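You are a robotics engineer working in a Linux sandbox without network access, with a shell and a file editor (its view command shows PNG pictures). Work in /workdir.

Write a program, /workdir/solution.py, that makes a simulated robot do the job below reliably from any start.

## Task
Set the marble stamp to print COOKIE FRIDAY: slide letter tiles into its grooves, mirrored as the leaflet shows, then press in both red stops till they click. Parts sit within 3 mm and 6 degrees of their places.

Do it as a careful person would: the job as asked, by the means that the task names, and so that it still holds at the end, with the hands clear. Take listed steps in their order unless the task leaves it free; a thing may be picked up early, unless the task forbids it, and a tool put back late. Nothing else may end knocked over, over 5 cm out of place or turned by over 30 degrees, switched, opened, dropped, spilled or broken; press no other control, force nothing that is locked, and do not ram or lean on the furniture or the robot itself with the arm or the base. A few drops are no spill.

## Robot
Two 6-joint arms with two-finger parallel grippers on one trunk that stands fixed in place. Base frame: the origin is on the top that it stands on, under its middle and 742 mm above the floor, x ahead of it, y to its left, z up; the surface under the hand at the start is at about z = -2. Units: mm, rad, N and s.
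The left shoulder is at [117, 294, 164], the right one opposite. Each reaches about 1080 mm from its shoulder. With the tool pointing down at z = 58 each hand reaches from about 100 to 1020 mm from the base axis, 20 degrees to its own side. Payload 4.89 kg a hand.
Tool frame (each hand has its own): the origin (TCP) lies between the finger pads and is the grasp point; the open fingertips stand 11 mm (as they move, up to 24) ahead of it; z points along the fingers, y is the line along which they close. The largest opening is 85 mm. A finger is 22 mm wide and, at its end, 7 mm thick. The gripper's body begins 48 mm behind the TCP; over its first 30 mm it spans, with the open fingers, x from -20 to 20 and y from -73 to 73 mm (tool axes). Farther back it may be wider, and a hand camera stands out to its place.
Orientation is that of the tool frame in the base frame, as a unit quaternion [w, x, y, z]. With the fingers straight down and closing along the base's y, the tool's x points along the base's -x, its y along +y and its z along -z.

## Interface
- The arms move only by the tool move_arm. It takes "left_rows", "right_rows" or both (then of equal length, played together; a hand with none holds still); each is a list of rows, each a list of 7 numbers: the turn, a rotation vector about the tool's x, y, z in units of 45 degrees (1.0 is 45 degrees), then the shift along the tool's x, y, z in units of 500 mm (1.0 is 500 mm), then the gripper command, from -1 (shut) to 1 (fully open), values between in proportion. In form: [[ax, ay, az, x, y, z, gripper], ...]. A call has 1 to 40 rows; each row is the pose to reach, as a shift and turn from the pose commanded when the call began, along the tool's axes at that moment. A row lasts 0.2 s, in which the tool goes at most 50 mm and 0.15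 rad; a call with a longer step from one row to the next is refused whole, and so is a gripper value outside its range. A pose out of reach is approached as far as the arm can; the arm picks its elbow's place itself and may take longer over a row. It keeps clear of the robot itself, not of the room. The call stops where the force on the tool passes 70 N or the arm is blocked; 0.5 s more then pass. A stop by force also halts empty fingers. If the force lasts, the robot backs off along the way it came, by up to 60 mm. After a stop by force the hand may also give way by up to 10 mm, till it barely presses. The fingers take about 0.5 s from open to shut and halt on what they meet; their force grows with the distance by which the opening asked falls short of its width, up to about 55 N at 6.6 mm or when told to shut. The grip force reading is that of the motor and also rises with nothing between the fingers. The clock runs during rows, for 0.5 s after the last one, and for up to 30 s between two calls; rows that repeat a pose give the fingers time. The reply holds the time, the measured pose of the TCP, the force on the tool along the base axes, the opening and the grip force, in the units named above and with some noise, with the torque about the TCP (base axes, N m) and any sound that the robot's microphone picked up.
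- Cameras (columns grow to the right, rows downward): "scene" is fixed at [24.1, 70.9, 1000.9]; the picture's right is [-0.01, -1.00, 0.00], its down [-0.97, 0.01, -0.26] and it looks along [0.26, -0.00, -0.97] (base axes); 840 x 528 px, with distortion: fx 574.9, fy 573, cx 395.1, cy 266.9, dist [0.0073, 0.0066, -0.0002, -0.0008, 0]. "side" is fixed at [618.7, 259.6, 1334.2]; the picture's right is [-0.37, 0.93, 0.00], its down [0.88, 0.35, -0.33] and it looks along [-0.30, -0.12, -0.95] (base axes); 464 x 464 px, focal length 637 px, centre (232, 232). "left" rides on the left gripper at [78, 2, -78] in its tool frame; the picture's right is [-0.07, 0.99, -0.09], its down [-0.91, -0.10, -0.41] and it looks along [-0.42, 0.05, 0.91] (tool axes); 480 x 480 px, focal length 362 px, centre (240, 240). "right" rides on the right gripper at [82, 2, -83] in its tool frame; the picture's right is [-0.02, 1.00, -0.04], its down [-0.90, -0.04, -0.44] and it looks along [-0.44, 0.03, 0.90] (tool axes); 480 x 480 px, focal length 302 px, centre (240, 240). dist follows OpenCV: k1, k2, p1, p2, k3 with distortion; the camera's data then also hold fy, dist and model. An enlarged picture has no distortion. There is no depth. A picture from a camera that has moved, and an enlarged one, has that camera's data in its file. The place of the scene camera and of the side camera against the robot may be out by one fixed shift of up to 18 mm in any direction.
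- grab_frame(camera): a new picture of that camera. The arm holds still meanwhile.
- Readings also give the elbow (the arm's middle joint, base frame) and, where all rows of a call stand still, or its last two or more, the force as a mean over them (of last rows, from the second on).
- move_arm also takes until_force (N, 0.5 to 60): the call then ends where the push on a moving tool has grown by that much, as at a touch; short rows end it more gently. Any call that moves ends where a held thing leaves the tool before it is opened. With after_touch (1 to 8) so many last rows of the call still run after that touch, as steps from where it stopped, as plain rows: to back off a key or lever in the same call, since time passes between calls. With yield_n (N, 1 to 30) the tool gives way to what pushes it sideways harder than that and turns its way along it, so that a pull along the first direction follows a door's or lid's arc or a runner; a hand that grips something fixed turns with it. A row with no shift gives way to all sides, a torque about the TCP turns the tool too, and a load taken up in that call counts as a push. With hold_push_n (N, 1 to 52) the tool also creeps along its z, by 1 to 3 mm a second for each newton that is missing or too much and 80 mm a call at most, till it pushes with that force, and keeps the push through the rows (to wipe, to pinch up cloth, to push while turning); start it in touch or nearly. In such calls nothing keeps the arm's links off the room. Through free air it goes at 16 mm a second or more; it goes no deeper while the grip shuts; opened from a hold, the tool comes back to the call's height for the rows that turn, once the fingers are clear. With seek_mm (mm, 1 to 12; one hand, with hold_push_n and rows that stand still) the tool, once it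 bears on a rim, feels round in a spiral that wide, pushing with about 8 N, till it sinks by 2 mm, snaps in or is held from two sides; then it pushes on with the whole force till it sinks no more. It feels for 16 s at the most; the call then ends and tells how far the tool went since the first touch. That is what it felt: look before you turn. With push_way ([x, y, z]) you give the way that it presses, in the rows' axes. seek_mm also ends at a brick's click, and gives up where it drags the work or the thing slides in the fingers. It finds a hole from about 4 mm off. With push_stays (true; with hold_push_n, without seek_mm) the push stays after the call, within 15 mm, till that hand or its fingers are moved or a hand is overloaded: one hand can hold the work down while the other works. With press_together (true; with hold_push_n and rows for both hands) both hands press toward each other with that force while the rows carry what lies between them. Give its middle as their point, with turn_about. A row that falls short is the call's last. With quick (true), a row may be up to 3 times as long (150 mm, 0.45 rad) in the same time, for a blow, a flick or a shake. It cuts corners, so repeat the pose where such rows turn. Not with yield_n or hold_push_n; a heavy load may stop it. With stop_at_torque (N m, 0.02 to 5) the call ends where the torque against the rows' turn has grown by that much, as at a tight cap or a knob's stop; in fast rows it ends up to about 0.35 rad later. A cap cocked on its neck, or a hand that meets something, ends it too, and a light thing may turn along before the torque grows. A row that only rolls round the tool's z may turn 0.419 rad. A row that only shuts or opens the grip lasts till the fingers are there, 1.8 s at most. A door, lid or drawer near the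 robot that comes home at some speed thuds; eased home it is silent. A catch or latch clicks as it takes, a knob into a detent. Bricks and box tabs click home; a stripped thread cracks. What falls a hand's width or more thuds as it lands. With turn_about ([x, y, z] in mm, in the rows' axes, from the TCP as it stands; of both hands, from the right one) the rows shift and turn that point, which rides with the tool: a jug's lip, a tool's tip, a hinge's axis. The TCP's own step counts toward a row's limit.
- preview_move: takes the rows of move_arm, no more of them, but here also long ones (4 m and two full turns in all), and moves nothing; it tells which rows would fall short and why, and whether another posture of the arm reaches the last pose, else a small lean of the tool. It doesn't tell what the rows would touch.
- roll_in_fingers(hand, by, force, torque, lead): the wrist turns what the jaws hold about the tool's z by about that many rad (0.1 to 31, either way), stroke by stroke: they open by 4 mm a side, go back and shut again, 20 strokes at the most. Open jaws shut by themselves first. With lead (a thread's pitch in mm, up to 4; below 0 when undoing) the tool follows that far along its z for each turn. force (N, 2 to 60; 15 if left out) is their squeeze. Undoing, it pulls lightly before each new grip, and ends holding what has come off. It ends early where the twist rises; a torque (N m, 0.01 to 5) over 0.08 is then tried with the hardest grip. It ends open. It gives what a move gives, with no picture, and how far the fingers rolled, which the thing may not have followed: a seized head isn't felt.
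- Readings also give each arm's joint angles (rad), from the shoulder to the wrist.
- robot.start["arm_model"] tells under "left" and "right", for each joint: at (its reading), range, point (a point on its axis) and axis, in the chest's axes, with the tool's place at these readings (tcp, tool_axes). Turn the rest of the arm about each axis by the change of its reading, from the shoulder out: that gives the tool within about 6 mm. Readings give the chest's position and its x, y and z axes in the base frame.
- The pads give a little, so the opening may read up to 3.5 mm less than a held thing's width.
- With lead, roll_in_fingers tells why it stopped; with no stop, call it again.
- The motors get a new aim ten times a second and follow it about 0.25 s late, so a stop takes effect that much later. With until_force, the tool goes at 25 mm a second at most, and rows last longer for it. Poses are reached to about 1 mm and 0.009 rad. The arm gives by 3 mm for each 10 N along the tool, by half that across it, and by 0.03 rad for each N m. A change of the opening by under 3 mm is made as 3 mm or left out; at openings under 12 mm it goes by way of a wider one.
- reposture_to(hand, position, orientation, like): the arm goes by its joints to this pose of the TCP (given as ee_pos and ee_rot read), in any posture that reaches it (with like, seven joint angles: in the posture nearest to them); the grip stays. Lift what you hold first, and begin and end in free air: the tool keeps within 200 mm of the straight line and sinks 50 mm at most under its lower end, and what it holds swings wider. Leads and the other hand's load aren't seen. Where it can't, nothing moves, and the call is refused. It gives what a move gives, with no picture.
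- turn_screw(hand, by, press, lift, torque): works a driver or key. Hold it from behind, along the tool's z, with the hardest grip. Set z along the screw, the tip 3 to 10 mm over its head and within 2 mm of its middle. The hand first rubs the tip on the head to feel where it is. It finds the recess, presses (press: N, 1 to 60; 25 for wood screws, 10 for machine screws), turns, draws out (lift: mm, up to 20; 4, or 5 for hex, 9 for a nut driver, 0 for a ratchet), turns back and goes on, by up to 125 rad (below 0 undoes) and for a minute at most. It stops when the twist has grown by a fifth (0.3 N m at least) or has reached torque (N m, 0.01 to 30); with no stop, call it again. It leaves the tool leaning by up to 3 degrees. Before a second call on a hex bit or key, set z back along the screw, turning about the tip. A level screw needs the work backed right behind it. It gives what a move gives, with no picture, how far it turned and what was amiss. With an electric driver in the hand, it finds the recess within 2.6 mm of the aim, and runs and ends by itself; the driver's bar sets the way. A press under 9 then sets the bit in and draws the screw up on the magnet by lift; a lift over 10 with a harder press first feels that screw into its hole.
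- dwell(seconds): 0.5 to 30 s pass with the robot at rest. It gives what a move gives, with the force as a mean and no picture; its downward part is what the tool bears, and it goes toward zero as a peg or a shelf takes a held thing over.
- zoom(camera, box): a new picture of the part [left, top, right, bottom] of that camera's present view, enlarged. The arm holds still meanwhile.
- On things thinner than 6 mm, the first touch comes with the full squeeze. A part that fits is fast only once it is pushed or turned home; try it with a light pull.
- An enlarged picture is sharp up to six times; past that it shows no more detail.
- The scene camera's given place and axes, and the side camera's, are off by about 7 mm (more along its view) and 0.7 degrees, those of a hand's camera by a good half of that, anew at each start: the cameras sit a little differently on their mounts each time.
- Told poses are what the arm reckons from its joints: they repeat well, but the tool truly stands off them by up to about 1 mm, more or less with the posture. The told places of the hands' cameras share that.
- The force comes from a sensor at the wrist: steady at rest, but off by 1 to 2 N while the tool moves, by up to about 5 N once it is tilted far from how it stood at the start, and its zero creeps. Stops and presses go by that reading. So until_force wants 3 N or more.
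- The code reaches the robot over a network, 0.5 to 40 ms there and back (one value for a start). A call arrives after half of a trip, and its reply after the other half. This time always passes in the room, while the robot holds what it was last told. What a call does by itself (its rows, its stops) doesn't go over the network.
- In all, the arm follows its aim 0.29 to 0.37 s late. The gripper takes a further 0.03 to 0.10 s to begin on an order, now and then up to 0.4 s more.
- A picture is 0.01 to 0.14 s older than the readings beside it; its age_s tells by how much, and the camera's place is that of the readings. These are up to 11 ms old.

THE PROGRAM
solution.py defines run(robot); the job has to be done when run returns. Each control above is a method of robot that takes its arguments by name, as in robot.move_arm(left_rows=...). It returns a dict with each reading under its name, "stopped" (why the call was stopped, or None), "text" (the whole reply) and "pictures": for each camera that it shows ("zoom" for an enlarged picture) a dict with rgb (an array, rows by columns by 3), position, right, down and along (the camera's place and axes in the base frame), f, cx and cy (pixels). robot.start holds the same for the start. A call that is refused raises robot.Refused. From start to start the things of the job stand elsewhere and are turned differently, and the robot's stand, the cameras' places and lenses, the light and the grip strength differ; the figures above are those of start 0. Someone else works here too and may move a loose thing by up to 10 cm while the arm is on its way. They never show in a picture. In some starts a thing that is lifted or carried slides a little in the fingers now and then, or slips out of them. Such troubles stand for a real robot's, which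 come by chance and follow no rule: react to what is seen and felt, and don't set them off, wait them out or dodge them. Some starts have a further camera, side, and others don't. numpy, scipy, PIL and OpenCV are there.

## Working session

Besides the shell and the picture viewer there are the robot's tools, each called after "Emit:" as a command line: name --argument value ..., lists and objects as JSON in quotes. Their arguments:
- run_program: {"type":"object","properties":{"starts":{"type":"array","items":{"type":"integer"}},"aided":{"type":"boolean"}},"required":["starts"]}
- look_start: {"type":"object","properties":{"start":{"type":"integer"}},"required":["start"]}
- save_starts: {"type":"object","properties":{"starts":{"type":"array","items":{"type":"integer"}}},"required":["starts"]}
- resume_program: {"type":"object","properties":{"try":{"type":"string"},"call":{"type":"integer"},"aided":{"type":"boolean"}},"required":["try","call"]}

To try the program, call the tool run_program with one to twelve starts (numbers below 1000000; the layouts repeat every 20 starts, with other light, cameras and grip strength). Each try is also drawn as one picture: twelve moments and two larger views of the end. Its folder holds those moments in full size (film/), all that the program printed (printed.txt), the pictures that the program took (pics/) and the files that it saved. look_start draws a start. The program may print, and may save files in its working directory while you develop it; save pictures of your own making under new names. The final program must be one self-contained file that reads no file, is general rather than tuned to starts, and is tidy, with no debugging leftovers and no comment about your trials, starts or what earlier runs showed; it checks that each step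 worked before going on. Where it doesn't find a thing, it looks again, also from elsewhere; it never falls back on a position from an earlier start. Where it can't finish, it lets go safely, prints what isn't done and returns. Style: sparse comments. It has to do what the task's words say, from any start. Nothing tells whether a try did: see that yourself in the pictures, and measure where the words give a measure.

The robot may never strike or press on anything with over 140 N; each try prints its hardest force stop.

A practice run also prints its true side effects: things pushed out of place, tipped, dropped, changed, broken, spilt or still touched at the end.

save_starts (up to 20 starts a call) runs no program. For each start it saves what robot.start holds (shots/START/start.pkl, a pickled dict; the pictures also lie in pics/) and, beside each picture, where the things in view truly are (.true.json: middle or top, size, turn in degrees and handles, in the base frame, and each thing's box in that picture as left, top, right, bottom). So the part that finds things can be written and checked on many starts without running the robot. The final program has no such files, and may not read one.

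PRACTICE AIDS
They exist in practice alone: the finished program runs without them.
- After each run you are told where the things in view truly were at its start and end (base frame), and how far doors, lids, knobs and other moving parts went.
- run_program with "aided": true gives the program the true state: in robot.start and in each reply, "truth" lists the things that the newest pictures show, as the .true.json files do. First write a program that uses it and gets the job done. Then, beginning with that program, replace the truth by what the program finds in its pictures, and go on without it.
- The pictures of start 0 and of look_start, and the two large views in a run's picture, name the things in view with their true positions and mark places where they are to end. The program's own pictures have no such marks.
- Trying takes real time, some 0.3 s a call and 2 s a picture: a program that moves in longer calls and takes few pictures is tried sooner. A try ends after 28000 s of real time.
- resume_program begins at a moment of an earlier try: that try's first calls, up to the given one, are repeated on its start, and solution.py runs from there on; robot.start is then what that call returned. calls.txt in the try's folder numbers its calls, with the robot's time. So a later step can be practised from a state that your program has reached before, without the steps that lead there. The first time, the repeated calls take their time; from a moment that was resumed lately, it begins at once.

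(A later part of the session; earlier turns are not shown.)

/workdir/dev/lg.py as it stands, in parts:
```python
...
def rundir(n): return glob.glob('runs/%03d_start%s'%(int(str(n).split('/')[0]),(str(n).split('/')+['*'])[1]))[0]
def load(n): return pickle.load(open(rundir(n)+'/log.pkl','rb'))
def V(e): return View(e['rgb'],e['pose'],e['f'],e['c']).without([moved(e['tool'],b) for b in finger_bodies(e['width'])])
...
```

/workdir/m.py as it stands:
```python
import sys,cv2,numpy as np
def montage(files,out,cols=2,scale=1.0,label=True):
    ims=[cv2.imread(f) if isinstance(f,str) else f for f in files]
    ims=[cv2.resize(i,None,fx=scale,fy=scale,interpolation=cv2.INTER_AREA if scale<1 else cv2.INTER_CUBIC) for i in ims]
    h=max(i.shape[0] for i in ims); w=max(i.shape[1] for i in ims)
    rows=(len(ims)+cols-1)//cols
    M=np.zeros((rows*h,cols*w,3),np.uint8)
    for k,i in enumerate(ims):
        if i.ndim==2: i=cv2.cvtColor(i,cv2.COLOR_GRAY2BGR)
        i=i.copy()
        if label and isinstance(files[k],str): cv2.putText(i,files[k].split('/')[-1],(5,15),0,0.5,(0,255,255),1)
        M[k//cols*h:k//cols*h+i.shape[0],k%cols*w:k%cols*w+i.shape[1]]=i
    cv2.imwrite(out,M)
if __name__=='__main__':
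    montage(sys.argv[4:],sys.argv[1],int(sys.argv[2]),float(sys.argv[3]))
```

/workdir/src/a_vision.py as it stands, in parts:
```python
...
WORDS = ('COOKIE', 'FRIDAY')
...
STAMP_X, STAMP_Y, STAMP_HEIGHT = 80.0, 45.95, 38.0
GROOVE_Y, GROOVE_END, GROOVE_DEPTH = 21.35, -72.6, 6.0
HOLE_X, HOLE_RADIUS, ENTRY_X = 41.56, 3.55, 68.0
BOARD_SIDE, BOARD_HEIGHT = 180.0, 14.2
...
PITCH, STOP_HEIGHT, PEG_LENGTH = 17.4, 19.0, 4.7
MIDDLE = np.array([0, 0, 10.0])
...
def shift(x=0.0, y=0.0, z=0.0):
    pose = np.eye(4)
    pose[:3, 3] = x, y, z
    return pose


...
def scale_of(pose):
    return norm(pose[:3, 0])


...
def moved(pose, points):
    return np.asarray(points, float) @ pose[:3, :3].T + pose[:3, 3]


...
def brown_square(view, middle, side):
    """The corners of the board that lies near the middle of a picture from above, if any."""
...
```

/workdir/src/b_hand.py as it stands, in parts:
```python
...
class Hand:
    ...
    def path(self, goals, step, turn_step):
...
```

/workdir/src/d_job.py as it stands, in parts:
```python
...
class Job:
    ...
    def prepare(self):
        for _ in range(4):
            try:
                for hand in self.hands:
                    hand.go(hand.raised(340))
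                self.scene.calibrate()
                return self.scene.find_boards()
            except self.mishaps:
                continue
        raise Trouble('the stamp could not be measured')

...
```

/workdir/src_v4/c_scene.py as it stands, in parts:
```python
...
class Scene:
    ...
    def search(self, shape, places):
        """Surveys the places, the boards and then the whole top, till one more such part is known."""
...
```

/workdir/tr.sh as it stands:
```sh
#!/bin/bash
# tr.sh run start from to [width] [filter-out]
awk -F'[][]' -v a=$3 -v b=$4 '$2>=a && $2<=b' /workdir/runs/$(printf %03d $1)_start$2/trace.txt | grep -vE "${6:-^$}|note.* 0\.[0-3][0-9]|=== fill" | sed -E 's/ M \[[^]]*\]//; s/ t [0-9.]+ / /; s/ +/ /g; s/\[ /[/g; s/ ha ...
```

View /workdir/v/a.png

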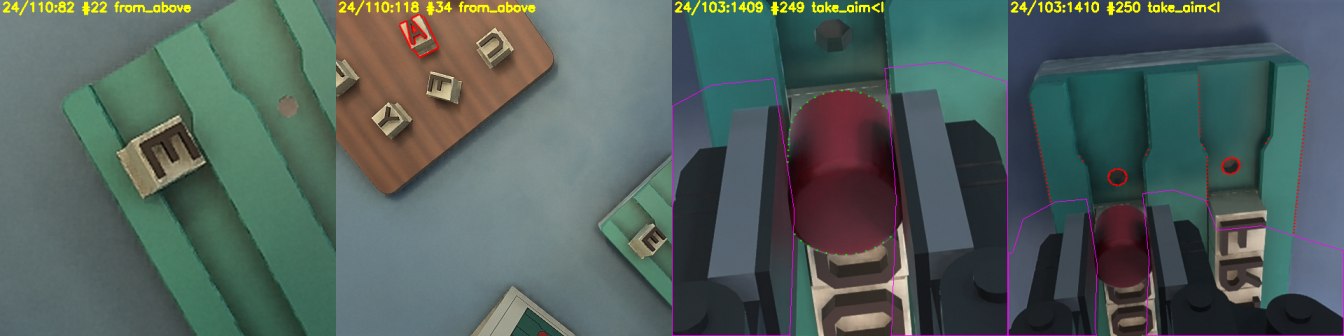

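```bash
cd /workdir && cat > dev/stops.py <<'E'
import re,glob,sys,numpy as np
for f in sorted(sum((glob.glob('runs/%s*/trace.txt'%a) for a in sys.argv[1:]),[])):
    t=open(f).read().split('\n'); 
    try: i0=next(i for i,l in enumerate(t) if 'fill red stop' in l)
    except StopIteration: continue
    out=f[6:-10].replace('_start','/')+' '; prev=None; seq=[]; pr=[]
    def P(l):
        return np.array(re.search(r' e \[([^]]*)\]',l)[1].split(),float),np.array(eval(re.search(r' F (\[[^]]*\])',l)[1])),np.array(re.search(r'\d \[([^]]*)\]',l)[1].split(),float)
    for l in t[i0:]+['take_aim']:
        if 'take_aim' in l or 'release<' in l:
            if seq:
                a,b=seq[:2]; out+='(%+.1f %+.1f F%.1f'%(b[0][0],b[0][1],b[1][2]-a[1][2])
                out+=' %.1f) '%(seq[2][1][2]-a[1][2]) if 'release<' in l else ' X) '
            seq=[]
        if ' mv ' in l and ' lower<' in l: seq.append(P(l))
        if ' mv ' in l and ' press<' in l: pr.append(P(l))
        elif pr:
            top=pr[0][2][2]-9; s=pr[2:-2] or pr[2:]
            out+='h %.1f@%.0f>%.1f@%.0f | '%(s[0][2][2]-s[0][0][2]-top,s[0][1][2],s[-1][2][2]-s[-1][0][2]-top,s[-1][1][2]); pr=[]
    print(out)
E
python3 dev/stops.py 018 019 020 021 024
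```

```text
18/13 (-0.3 +0.2 F-0.5 -0.1) h 0.4@6>-0.8@8 | (-0.3 +0.1 F-0.4 -0.5) h 0.3@5>-0.7@8 | 
18/14 (-0.0 -0.2 F0.2 -0.1) h -0.5@6>-0.5@6 | (-0.3 -0.4 F2.5 0.0) h -0.8@5>-0.8@5 | 
18/2 (-0.2 -0.2 F0.2 0.2) h -2.2@0>-3.8@44 | (+0.3 -0.1 F2.0 1.7) h 1.3@10>0.0@38 | (-0.6 -0.6 F-0.3 -0.4) h 0.6@8>-0.1@16 | 
18/8 (-0.5 -0.1 F0.9 1.0) h -0.6@6>-0.6@6 | (+0.2 -0.3 F3.6 -0.6) h -0.5@4>-0.5@4 | 
19/1 (-0.4 -0.1 F-0.3 -0.1) h 0.5@6>-0.5@12 | (-0.4 +0.2 F-0.1 0.0) h 0.7@6>-0.7@15 | 
19/10 (-0.3 -0.1 F0.7 0.7) h 0.4@8>-0.7@18 | (-0.6 -0.4 F-0.5 -0.4) h -0.1@6>-1.4@15 | 
19/11 (+0.1 -0.1 F-0.1 0.0) h -0.8@4>-0.8@4 | (+0.3 -0.6 F0.5 0.3) h 0.1@5>-0.8@12 | 
19/12 (-0.1 -0.3 F2.0 0.0) h 1.2@9>-0.2@31 | (+0.2 +0.1 F-0.1 -0.1) h 1.1@8>-0.4@31 | 
19/5 (-0.3 +0.1 F-0.1 -0.2) h 0.6@6>-0.4@15 | (-0.1 -0.0 F1.6 1.5) h 0.7@6>-0.5@16 | 
19/6 (-0.3 -0.0 F0.5 0.3) h 0.7@5>-0.4@19 | (-0.1 -0.2 F-0.5 0.4) h 0.9@7>-0.5@29 | 
20/16 (-0.2 -0.1 F0.1 0.2) h 0.7@7>-0.4@14 | (+0.1 +0.0 F-0.3 0.2) h -0.5@5>-0.5@5 | 
20/17 (-0.5 -0.1 F0.5 0.6) h 1.2@8>0.2@14 | (-0.1 +0.1 F0.5 0.2) h 1.1@7>0.1@17 | 
20/18 (+0.2 +0.4 F0.0 0.0) h -0.2@4>-1.1@8 | (-0.4 -0.2 F1.3 -0.3) h -0.1@4>-0.1@4 | 
20/4 (+0.1 -0.1 F-0.3 -0.2) h 0.6@7>-0.5@13 | (+0.0 -0.2 F-0.5 -0.1) h 0.1@8>-0.9@18 | 
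20/5 (-0.4 -0.2 F0.0 0.0) h 0.7@7>-0.6@18 | (-0.3 -0.2 F0.4 1.4) h 4.7@17>-0.5@33 | 
20/7 (+0.2 -0.2 F0.5 0.0) h 0.5@5>-0.3@10 | (+0.0 -0.5 F-0.1 0.3) h -0.5@4>-0.5@4 | 
21/100 (-0.2 +0.3 F1.3 0.0) h 0.7@7>-0.8@33 | (-0.2 -0.3 F-0.1 0.1) h 0.7@7>-0.6@24 | 
21/101 (-0.5 -0.1 F-0.5 -0.8) h -0.6@4>-0.6@4 | (-0.6 +0.0 F0.5 0.6) h -0.2@5>-0.2@5 | 
21/102 (-0.3 +0.0 F0.1 1.6) h 0.6@5>-0.6@9 | (-0.6 -0.5 F-0.3 0.2) h 0.6@7>-0.3@11 | 
21/103 (+0.1 -0.3 F0.5 0.1) h -0.2@5>-1.4@14 | (-0.2 -0.2 F1.6 1.4) h 0.7@6>-0.4@24 | 
21/106 (-0.3 +0.1 F-0.3 -0.6) h 0.4@6>-0.5@11 | (-0.2 -0.3 F0.5 0.6) h -0.4@4>-0.4@4 | 
21/109 (+0.2 -0.1 F2.1 2.0) h 0.9@7>-0.4@18 | (-0.3 -0.3 F-0.1 0.2) h 1.0@8>-0.1@25 | 
21/110 (+0.1 -0.0 F-0.7 -0.5) h 0.3@8>-0.7@22 | (-0.2 -0.2 F0.4 0.2) h 0.5@7>-0.8@24 | 
21/115 (+0.4 -0.3 F2.8 2.7) h 0.3@8>-1.2@34 | (-0.1 +0.0 F0.0 0.2) h 0.7@8>-1.0@48 | 
21/119 (-0.3 -0.5 F0.2 0.2) h -0.1@5>-1.7@51 | (-0.3 -0.3 F2.8 0.3) h 0.6@6>-0.6@39 | 
24/103 (+0.1 -0.7 F4.3 X) (+0.3 +0.2 F2.2 5.3) h 4.0@15>3.9@32 | (-0.7 +0.1 F-0.8 -0.4) h -0.3@5>-1.4@14 | (+0.1 -0.1 F3.2 X) (+0.3 +0.1 F1.8 -0.3) h 0.7@7>-0.7@30 | 
```

```bash
cd /workdir && ./tr.sh 24 108 186 400 140 "park|fold|from_above|short|find_stamp|note.*tile [^KY]|note.*False|note.*stop|clearing|fit |release|take<|let_go<recover \[" | head -70; echo; ./tr.sh 24 108 394 399 200 "fit|exam|TROUBLE"; echo;  ./tr.sh 24 109 340 358 190 "fit|exam|note"
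```

```text
[186] mv l close<take [246.2 -354.5 42.6] e [0.1 0.09 0.46] [3. 3. 1.] F [0.0, -0.2, 0.6] w 19.2 
[187] mv l _carry<advance [246.2 -354.5 65.8] e [0.07 -0.04 0.53] [3. 3. 1.] F [-0.1, -0.2, -0.4] w 19.2 
[188] mv l _carry<advance [256. -334.2 89.1] e [0. -0.46 0. ] [-3. -5. 2.] F [-0.4, -0.2, 0.1] w 25.2 
[189] mv l _carry<advance [256. -334.2 89.1] e [0.09 -0.41 0.1 ] [-3. -5. 2.] F [-0.4, -0.6, -0.2] w 8.4 
[189] TROUBLE _carry<advance sabotage 1/22 at [256. -334. 89.]
[190] mv l let_go<recover [256. -334.2 89.1] e [0.09 -0.41 0.2 ] [-3. -5. 2.] F [-0.3, -0.1, -0.1] w 8.4 
[191] mv l let_go<recover [256. -334.2 129.1] e [0.58 0.34 0.8 ] [-3. -5. 2.] F [0.2, -0.2, -0.6] w 8.4 
[202] note [344. -275. 19.] 0.83 tile K [343.7 -278.1 19.6] 101.0 True
[202] note [250. -360. 19.] 0.81 tile K [247.8 -358.2 21.4] 0.0 True
[202] note [226. -294. 19.] 0.49 tile K [224.1 -296. 20.1] 101.0 True
[203] plan removals right cost 5.5 [0. 18.3 6.3] True lean 0.03
[204] mv r hover<advance [343.9 -279.3 67.8] e [-0.81 -0.42 0.12] [0. 2. -1.] F [0.2, 0.0, 1.1] w 24.0 
[205] exam confirm<hover tile K 0.68 [334.23 -279.24 21.96] yaw 98.94 s 1.0511 lean [-15.9 100.2]
[207] mv r close<take [344.4 -277.8 39.5] e [-0.53 -0.31 -0.33] [-2. -3. 2.] F [-0.5, 0.2, 1.7] w 18.0 
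[208] mv r set_down<advance [169.5 4.2 41.4] e [-0.18 0.67 0.54] [-3. 0. 1.] F [0.5, -0.3, 0.7] w 18.0 
[209] mv r set_down<advance [169.5 4.2 15.4] e [-0.52 0.66 -10.37] [-3. -2. -2.] F [-0.4, 0.1, 0.9] w 18.0 stopped in row 10 (right hand): t
[211] mv r set_down<advance [168.8 3.6 65.8] e [0.09 0.09 0.28] [-0. -0. 3.] F [0.3, -0.2, 0.6] w 25.2 
[225] note [340. -227. 19.] 0.84 tile K [337.9 -229.6 18.9] 180.0 True
[225] note [251. -360. 19.] 0.84 tile K [248.1 -358.3 21.9] 0.0 True
[225] note [227. -295. 19.] 0.44 tile K [225.8 -296.8 30.3] 101.0 True
[226] plan removals right cost 5.5 [-0. -0. -8.6] True lean 0.00
[227] mv r hover<advance [337.9 -229.6 67.9] e [0.32 -0.71 0.74] [1. -2. -0.] F [-0.8, -0.2, 0.8] w 24.8 
[228] exam confirm<hover tile K 0.68 [333.64 -234.57 30.42] yaw 144.39 s 1.0511 lean [-0. 0.]
[230] mv r close<take [333.6 -234.6 39.5] e [0.39 -0.72 0.41] [-1. -3. -2.] F [-0.5, -0.1, 1.1] w 18.4 
[231] mv r set_down<advance [190. -68. 41.5] e [0.22 -0.66 0.01] [-1. -2. 4.] F [-0.4, -0.9, 1.1] w 18.4 
[232] mv r set_down<advance [190. -68. 15.5] e [0.29 -0.13 -9.49] [-1. -2. 4.] F [-2.6, -2.0, 5.9] w 18.4 stopped in row 11 (right hand): th
[234] mv r set_down<advance [190.3 -68.2 65. ] e [-0.3 -0.22 -0.6 ] [2. -1. -0.] F [-1.0, -0.2, 0.4] w 25.2 
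[239] note [175. 1. 19.] 0.79 tile K [172.5 4.3 -1.7] 90.0 True
[239] note [190. -59. 19.] 0.80 tile Y [187.8 -59.2 4.1] 0.0 True
[242] plan removals left cost 6.4 [-18.6 0. 15.7] True lean 0.00
[243] mv l hover<advance [178.2 5.9 50.8] e [-0.85 -1.48 -0.2 ] [2. 2. 6.] F [0.2, 0.3, -0.2] w 25.6 
[244] exam confirm<hover tile K 0.72 [168.66 5.68 2.73] yaw 10.00 s 1.0511 lean [-13.3 89. ]
[246] mv l close<take [185. 8.1 22.3] e [0.18 -1.15 0.13] [4. 2. 1.] F [0.2, 0.2, 0.4] w 20.0 
[247] mv l set_down<advance [149.1 31.9 39.3] e [0.9 -0.07 0.2 ] [-3. -0. 2.] F [0.3, 0.2, 0.0] w 20.0 
[248] mv l set_down<advance [149.1 31.9 13.3] e [0.81 -0.18 -8.9 ] [-3. -0. 3.] F [0.9, 0.2, 0.5] w 20.0 stopped in row 11 (left hand): the 
[250] mv l set_down<advance [148.7 32.7 62.2] e [0.53 -0.11 0.4 ] [2. -1. -0.] F [0.1, 0.3, -0.6] w 27.6 
[255] note [185. -54. 19.] 0.81 tile Y [188.3 -58.7 4.2] 0.0 True
[262] note [251. -360. 19.] 0.85 tile K [247.6 -358.3 20. ] 0.0 True
[262] note [226. -296. 19.] 0.42 tile K [221.8 -297.8 9.9] 101.0 True
[268] note [206. 133. 19.] 0.47 tile K [201.9 129.7 0.4] 180.0 True
[268] note [202. 238. 19.] 0.50 tile K [201.7 239.3 24.5] 90.0 True
[270] plan removals right cost 7.7 [0. 0. -8.6] False lean 0.00
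[271] mv r hover<advance [201.9 129.7 48. ] e [-0.85 -0.04 0.44] [-0. 3. -4.] F [-0.8, -0.4, 0.5] w 40.0 
[274] mv r close<take [201.9 128.9 19.6] e [0.08 0.21 -0.4 ] [-0. 0. 0.] F [-0.1, -0.5, 0.2] w 8.0 
[274] TROUBLE close<take the right hand closed on nothing
[275] mv r let_go<recover [201.9 128.9 19.6] e [0.08 0.21 -0.4 ] [-0. 0. -0.] F [-0.1, -0.4, 0.1] w 8.0 
[276] mv r let_go<recover [201.9 128.8 59.6] e [0.03 -0.1 0.5 ] [-0. 0. -0.] F [-0.6, -0.6, 0.2] w 8.0 
[293] note [250. -359. 19.] 0.84 tile K [247.9 -358.5 20.2] 0.0 True
[293] note [226. -296. 19.] 0.43 tile K [224.6 -298. 25.9] 101.0 True
[299] note [203. 237. 19.] 0.49 tile K [201.5 239.5 25.5] 90.0 True
[304] note [185. -56. 19.] 0.82 tile Y [188.1 -58.9 4.5] 0.0 True
[309] note [461. 75. 19.] 0.52 tile K [459.3 97. 2.2] 90.0 True
[309] note [318. -34. 19.] 0.48 tile K [317.6 -30.1 16.6] 90.0 True
[315] note [186. -62. 19.] 0.78 tile Y [187.2 -58.4 2.7] 0.0 True
[315] note [226. -298. 19.] 0.51 tile K [227.7 -294.9 28.8] 90.0 True
[331] note [447. 215. 19.] 0.54 tile K [450.1 216.9 0.7] 101.0 True
[331] note [453. 143. 19.] 0.61 tile K [460.8 132.7 20.2] 180.0 True
[337] note [250. -359. 19.] 0.82 tile K [247.6 -358. 21.1] 0.0 True
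[337] note [227. -294. 19.] 0.46 tile K [224.9 -295. 21.7] 101.0 True
[342] note [251. -361. 19.] 0.84 tile K [247.4 -358.3 19.9] 0.0 True
[342] note [459. -302. 19.] 0.50 tile K [457.9 -308.2 14.1] 90.0 True
[354] plan removals left cost 7.7 [0. 0. -8.6] True lean 0.00
[355] mv l hover<advance [460.8 132.7 67.8] e [0.03 0.44 0.02] [1. -2. -1.] F [-0.2, 0.1, -0.4] w 39.2 
[357] mv l close<take [460.8 132.7 19.8] e [-0.33 0.17 -0.48] [4. -2. 2.] F [0.2, 0.3, -0.2] w 8.8 
[357] TROUBLE close<take the left hand closed on nothing
[358] mv l let_go<recover [460.8 132.7 19.8] e [-0.33 0.17 -0.58] [4. -2. 2.] F [0.1, 0.6, -0.3] w 8.8 
[359] mv l let_go<recover [460.8 132.7 59.8] e [-0.37 -0.37 -0.48] [1. -2. 2.] F [0.6, 0.2, -0.5] w 8.8 
[374] note [251. -360. 19.] 0.85 tile K [247.6 -358.5 19.7] 0.0 True
[374] note [226. -296. 19.] 0.44 tile K [225.7 -293.3 27.8] 90.0 True
[385] note [152. 21. 19.] 0.79 tile K [151.9 20.2 0.6] 90.0 True

[394] mv r hover<advance [140.7 65.3 32.3] e [0.25 0.04 -0.31] [-2. 0. -2.] F [-1.7, -1.8, -2.6] w 24.8 
[396] mv r let_go<recover [140.7 65.3 32.4] e [0.35 -0.09 -0.42] [-2. 0. -1.] F [-1.6, -1.7, -2.6] w 24.8 
[397] mv r let_go<recover [132.3 98.9 52.4] e [0.57 0.46 30.97] [0. -2. -2.] F [-2.1, -1.7, -3.1] w 25.2 
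[398] mv r let_go<recover [138.4 72.5 37.4] e [-0.07 -0.1 0.07] [-2. 2. 0.] F [-2.1, -1.5, -3.3] w 25.2 
[399] mv r let_go<recover [130.1 106.1 57.5] e [-0.07 -0.1 40.07] [-2. 2. 0.] F [-2.0, -1.7, -3.2] w 25.2 

[342] mv l park<make_way [444.9 286.2 470. ] e [-0.3 0.14 1.1 ] [4. 6. -2.] F [0.0, -0.9, -0.3] w 84.8 
[344] mv r from_above<survey [389. -125.8 336.1] e [-0.13 -0.08 -0.16] [-2. 1. -0.] F [-0.1, 0.5, -0.5] w 85.3 
[346] mv r from_above<survey [305.7 -54. 336.1] e [0.05 0.47 -0.02] [4. 1. -1.] F [-0.1, 0.3, -0.5] w 85.3 
[348] mv r park<make_way [444.9 -285.9 470. ] e [1.1 0.09 -0.7 ] [-6. -6. 4.] F [-1.3, 0.3, -0.7] w 85.3 
[350] mv l from_above<survey [209.1 234.4 337.2] e [-0.44 -0.33 0.93] [-2. 0. -4.] F [0.6, 0.4, 0.6] w 84.8 
[352] mv l from_above<survey [147. 325.2 337.2] e [-0.5 -1.74 0.61] [-2. 0. -3.] F [0.3, -0.8, -0.2] w 84.8 
[354] short from_above<survey left: row 1 (row 1:  the robot's body; short by 0.0 mm and 0.227 rad
[355] short from_above<survey left: row 1 (row 1:  the robot's body; short by 0.0 mm and 0.227 rad
[356] short from_above<survey left: row 1 (row 1:  the robot's body; short by 0.0 mm and 0.227 rad
[357] mv l park<make_way [444.9 286.2 470. ] e [296.7 37.94 133.5 ] [71. 216. -600.] F [0.7, -0.7, -0.6] w 84.8 
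[357] TROUBLE park<make_way the left hand did not get there (None)
[358] mv r let_go<recover [444.7 -285.9 470.1] e [0.82 0.37 -0.38] [-1. -5. 1.] F [-0.4, 0.4, -0.4] w 85.3 
```

```bash
cd /workdir && grep -E "clearing|plan |short choose|note.*tile I.*True|stale|TROUBLE" runs/024_start103/trace.txt | awk -F'[][]' '$2>=118 && $2<=300' | sed -E 's/ +/ /g; s/ hand would fall short//; s/; (another|no clear).*//; s/the arm would meet//; s/choose<advance//' | grep -v "note \[ *2[0-9][0-9]\. -2[0-9][0-9]" | awk '!(/note/ && $0 ~ /\] 0\.[0-5]/)' | cut -c1-110; echo; grep -E "clearing|plan |short choose|note.*tile O.*True|stale|TROUBLE|exam" runs/024_start103/trace.txt | awk -F'[][]' '$2>=378 && $2<=512' | sed -E 's/ +/ /g; s/ hand would fall short//; s/; (another|no clear).*//; s/the arm would meet//; s/choose<advance//' | awk '!(/note/ && $0 ~ /\] 0\.[0-5]/)' | cut -c1-110; grep -n "^ *357" -A1 runs/024_start109/calls.txt | cut -c1-400; ls runs/024_start109
```

```text
[120] TROUBLE _carry<advance sabotage 8/23 at [210. 130. 89.]
[131] note [203. 121. 20.] 0.97 tile I [203.2 121.3 8. ] 180.0 True
[131] clearing 11.8 [150. 77. 4.] 100.0
[131] clearing 11.8 [150. 77. 4.] 100.0
[133] plan removals right cost 5.9 [-0. -5.9 -9.1] False lean 0.00
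[148] note [151. 78. 20.] 0.98 tile I [151.1 78.5 4.9] 180.0 True
[149] short  left: row 10, 11 (row 10:  the robot's body; short by 4.0 mm and 0.157 rad
[155] short  left: row 12, 13 (row 12:  the robot's body; short by 4.0 mm and 0.157 rad
[160] short  right: row 6, 7, 8, 9, 10, 11, 12 (row 6:  the other arm; short by 30.0 mm and 0.122 rad
[165] short  right: row 8, 9, 10, 11 (row 8:  the other arm; short by 98.0 mm and 0.0 rad
[165] clearing 8.8 [150. -1. 4.] -78.0
[165] clearing 8.8 [150. -1. 4.] -78.0
[166] plan removals right cost 7.5 [ 0. 0. -9.1] False lean 0.00
[180] note [151. -1. 20.] 0.98 tile I [151.1 -1. 10.5] 180.0 True
[180] clearing 6.8 [150. 77. 4.] 100.0
[180] clearing 6.8 [150. 77. 4.] 100.0
[181] plan removals right cost 5.3 [-0. -0. -9.1] False lean 0.00
[200] note [151. 77. 20.] 0.98 tile I [150.7 76.4 6. ] 180.0 True
[201] short  left: row 10, 11 (row 10:  the robot's body; short by 3.0 mm and 0.14 rad
[207] short  left: row 12, 13 (row 12:  the robot's body; short by 3.0 mm and 0.14 rad
[212] short  right: row 5, 6, 7, 8, 9, 10 (row 5:  the other arm; short by 25.0 mm and 0.087 rad
[217] short  right: row 7, 8, 9, 10 (row 7:  the other arm; short by 95.0 mm and 0.0 rad
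[217] clearing 6.6 [150. 26. 4.] 99.0
[217] clearing 6.6 [150. 26. 4.] 99.0
[218] plan removals right cost 7.5 [-0. 0. -9.1] False lean 0.00
[238] note [150. 27. 20.] 0.98 tile I [151.3 27.4 6.4] 180.0 True
[238] clearing 3.8 [150. -1. 4.] -78.0
[238] clearing 3.8 [150. -1. 4.] -78.0
[239] plan removals left cost 5.3 [-0. -0. -9.1] False lean 0.00
[254] note [151. -1. 20.] 0.98 tile I [151. -1.1 6.5] 180.0 True
[255] short  right: row 4, 5, 6, 7, 8, 9 (row 4:  the other arm; short by 17.0 mm and 0.401 rad
[262] plan tippings right cost 0.0 [ -0. -21.7 -4.8] False lean 1.05
[275] note [152. -2. 20.] 0.98 tile I [151.8 -1.4 9.5] 101.0 True
[276] plan tippings right cost 0.0 [ 0. 18.8 28.3] True lean 1.05
[290] plan seatings right cost 0.2 [ 2. 0. 32.1] True lean 0.00

[380] TROUBLE _carry<advance sabotage 21/23 at [335. -2. 79.]
[397] note [313. -6. 20.] 0.67 tile O [317.7 -7.5 42. ] 180.0 True
[397] clearing 11.1 [150. 77. 4.] 100.0
[397] clearing 11.1 [150. 77. 4.] 100.0
[398] plan removals right cost 5.3 [ 0. 0. -9.1] False lean 0.00
[400] exam confirm<hover tile O 0.73 [312.32 -9.43 50.32] yaw 115.33 s 1.0241 lean [-0. 0.]
[400] exam confirm<hover tile O 0.71 [316.68 -7.37 39.15] yaw 115.54 s 1.0241 lean [-0. 0.]
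[400] stale -10.2
[400] clearing 11.1 [150. 77. 4.] 100.0
[400] clearing 11.1 [150. 77. 4.] 100.0
[401] plan removals right cost 11.9 [ 0. 0.8 -12.3] True lean 0.30
[403] exam confirm<hover tile O 0.69 [317.25 -6.26 38.36] yaw 116.79 s 1.0241 lean [-0. 0.]
[403] exam confirm<hover tile O 0.68 [319.04 -8.1 34.33] yaw 115.24 s 1.0241 lean [-0. 0.]
[403] stale -4.8
[403] clearing 11.1 [150. 77. 4.] 100.0
[403] clearing 11.1 [150. 77. 4.] 100.0
[403] TROUBLE advance<fill the tile O is out of reach
[417] note [312. -7. 20.] 0.68 tile O [317.2 -8.7 36.1] 180.0 True
[417] clearing 11.0 [150. 77. 4.] 100.0
[417] clearing 11.0 [150. 77. 4.] 100.0
[418] plan removals right cost 5.3 [ 0. 0. -9.1] False lean 0.00
[420] exam confirm<hover tile O 0.73 [312.3 -9.79 50.42] yaw 116.20 s 1.0241 lean [-0. 0.]
[420] exam confirm<hover tile O 0.73 [311.69 -10.03 51.81] yaw 116.05 s 1.0241 lean [-0. 0.]
[434] note [148. 80. 20.] 0.76 tile O [150.2 83.3 1.1] 180.0 True
[435] short  left: row 10, 11 (row 10:  the robot's body; short by 4.0 mm and 0.175 rad
[441] short  left: row 12, 13 (row 12:  the robot's body; short by 4.0 mm and 0.175 rad
[446] short  right: row 5, 6, 7, 8, 9, 10, 11 (row 5:  the other arm; short by 27.0 mm and 0.105 rad
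[451] short  right: row 7, 8, 9, 10 (row 7:  the other arm; short by 101.0 mm and 0.0 rad
[451] clearing 8.8 [150. -1. 4.] -78.0
[451] clearing 8.8 [150. -1. 4.] -78.0
[452] plan removals right cost 7.5 [ 0. 0. -9.1] False lean 0.00
[455] exam confirm<hover tile O 0.51 [158.84 81.62 16.48] yaw 17.26 s 1.0241 lean [0. 0.]
[455] TROUBLE confirm<hover the tile O is not where it was
[473] note [148. 81. 20.] 0.77 tile O [150.1 83.5 2.8] 180.0 True
[474] short  left: row 10, 11 (row 10:  the robot's body; short by 4.0 mm and 0.175 rad
[480] short  left: row 12, 13 (row 12:  the robot's body; short by 4.0 mm and 0.175 rad
[485] short  right: row 6, 7, 8, 9, 10, 11, 12 (row 6:  the other arm; short by 37.0 mm and 0.14 rad
[490] short  right: row 8, 9, 10, 11 (row 8:  the other arm; short by 104.0 mm and 0.0 rad
[490] clearing 8.8 [150. -1. 4.] -78.0
[490] clearing 8.8 [150. -1. 4.] -78.0
[491] plan removals right cost 5.3 [ 0. 0. -9.1] False lean 0.00
[493] exam confirm<hover tile O 0.68 [150.91 74.03 16.09] yaw 12.66 s 1.0241 lean [0. 0.]
[511] plan seatings left cost 0.1 [ 2. 0. 32.1] False lean 0.00
357:357 509.5 s move_arm
358-358 510.7 s move_arm
calls.txt
film
film.png
log.pkl
pics
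printed.txt
solution.py
trace.txt
```

```bash
cd /workdir && export OMP_NUM_THREADS=1 && cat > dev/mkpairs.py <<'E'
from lg import *
import os
os.makedirs('v/pairs',exist_ok=True)
slots=[(l,shift(GROOVE_END+(k+.5)*PITCH,y,-GROOVE_DEPTH)) for w,y in zip(WORDS,(GROOVE_Y,-GROOVE_Y)) for k,l in enumerate(w[::-1])]+[('stop',shift(HOLE_X,y,-GROOVE_DEPTH)) for y in (GROOVE_Y,-GROOVE_Y)]
for d in sorted(sum((glob.glob('runs/%s*'%a) for a in sys.argv[1:]),[])):
    if not os.path.exists(d+'/log.pkl'): continue
    L=pickle.load(open(d+'/log.pkl','rb')); stamp=None; boards=[]; first=None; n=0; sig=set(); home=[]
    for i,e in enumerate(L):
        for f in e['fits']:
            if f['name']=='stamp' and f['support']>.55: stamp=f['pose']
        if 'find_boards' in e['who']:
            b=brown_square(V(e),e['point'],BOARD_SIDE*scale_of(stamp))
            if b is not None: boards.append(b)
        if 'survey' in e['who'] and e.get('truth'):
            if first is None or first[0]!=i-1 or norm(first[1]['point']-e['point'])>1e-6: first=(i,e); continue
            a=first[1]; first=None
            T=[t for t in a['truth']+e['truth'] if 'tile' in t['name'] or 'stop' in t['name']]
            T=list({tuple(t['centre']):t for t in T}.values())
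            near=[t for t in T if norm(np.array(t['centre'][:2])-e['point'][:2])<e['half']-15]
            seated=[(l,p) for l,p in slots if any(norm(moved(stamp@p,MIDDLE)[:2]-t['centre'][:2])<4 and t['tilt']<5 for t in T)]
            bt=moved(stamp,(0,0,-STAMP_HEIGHT))[2]+BOARD_HEIGHT*scale_of(stamp)
            odd=[t for t in near if (t['tilt']>5 or abs(t['centre'][2]-bt-9)>5) and all(norm(moved(stamp@p,MIDDLE)[:2]-t['centre'][:2])>4 for l,p in seated)]
            s=(tuple((e['point']/40).round()),tuple(tuple(np.round(np.array(t['centre'])/5)) for t in odd))
            if s in sig: continue
            sig.add(s); n+=1
            pickle.dump(dict(views=[{k:x[k] for k in('rgb','pose','f','c','tool','width')} for x in (a,e)],point=e['point'],half=e['half']-15,stamp=stamp,boards=list(boards),seated=seated,truth=T,odd=odd),open('v/pairs/%s_%04d.pkl'%(d[5:].replace('_start','-'),e['call']),'wb'))
    print(d,n,end='; ')
E
python3 dev/mkpairs.py 014 015 016 017 024; python3 - <<'E'
import pickle,glob
o=[]
for f in sorted(glob.glob('v/pairs/*')):
    p=pickle.load(open(f,'rb'))
    o+=['%s%d'%(t['name'].split()[1][0],t['tilt']) for t in p['odd']]
print(len(glob.glob('v/pairs/*')),' '.join(o)); print(p['truth'][0], sorted({t['name'] for t in p['truth']}))
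E
```

```text
runs/014_start0 2; runs/014_start13 2; runs/014_start3 2; runs/014_start8 2; runs/015_start9 2; runs/016_start14 17; runs/016_start9 11; runs/017_start10 0; runs/017_start14 0; runs/017_start5 0; runs/017_start7 0; runs/024_start103 24; runs/024_start108 20; runs/024_start109 15; runs/024_start110 15; 112 e0 s0 s0 s90 s90 s90 s90 s90 s90 s90 e90 e90 e90 e0 i101 k94 k90 k90 k90 e0 i180 i180 i180 i101 k0 o0 o0 o0 o90 o0 c0 y90 a90 d90 i0 f0 s0 s0 e0 i0 i0 y0 l0 y0 l0 l0 y0 l0 y0 e101 e101 e0 i0 o90 o90 o0 o0 e21 e21
{'name': 'letter e tile', 'centre': [383.0, -48.0, 46.0], 'size': [18.0, 25.0, 22.0], 'yaw': -103.0, 'tilt': 21, 'foot_top_z': [31.0, 61.0]} ['letter a tile', 'letter c tile', 'letter d tile', 'letter e tile', 'letter f tile', 'letter i tile', 'letter k tile', 'letter o tile', 'letter r tile', 'letter y tile', 'red stop']
```

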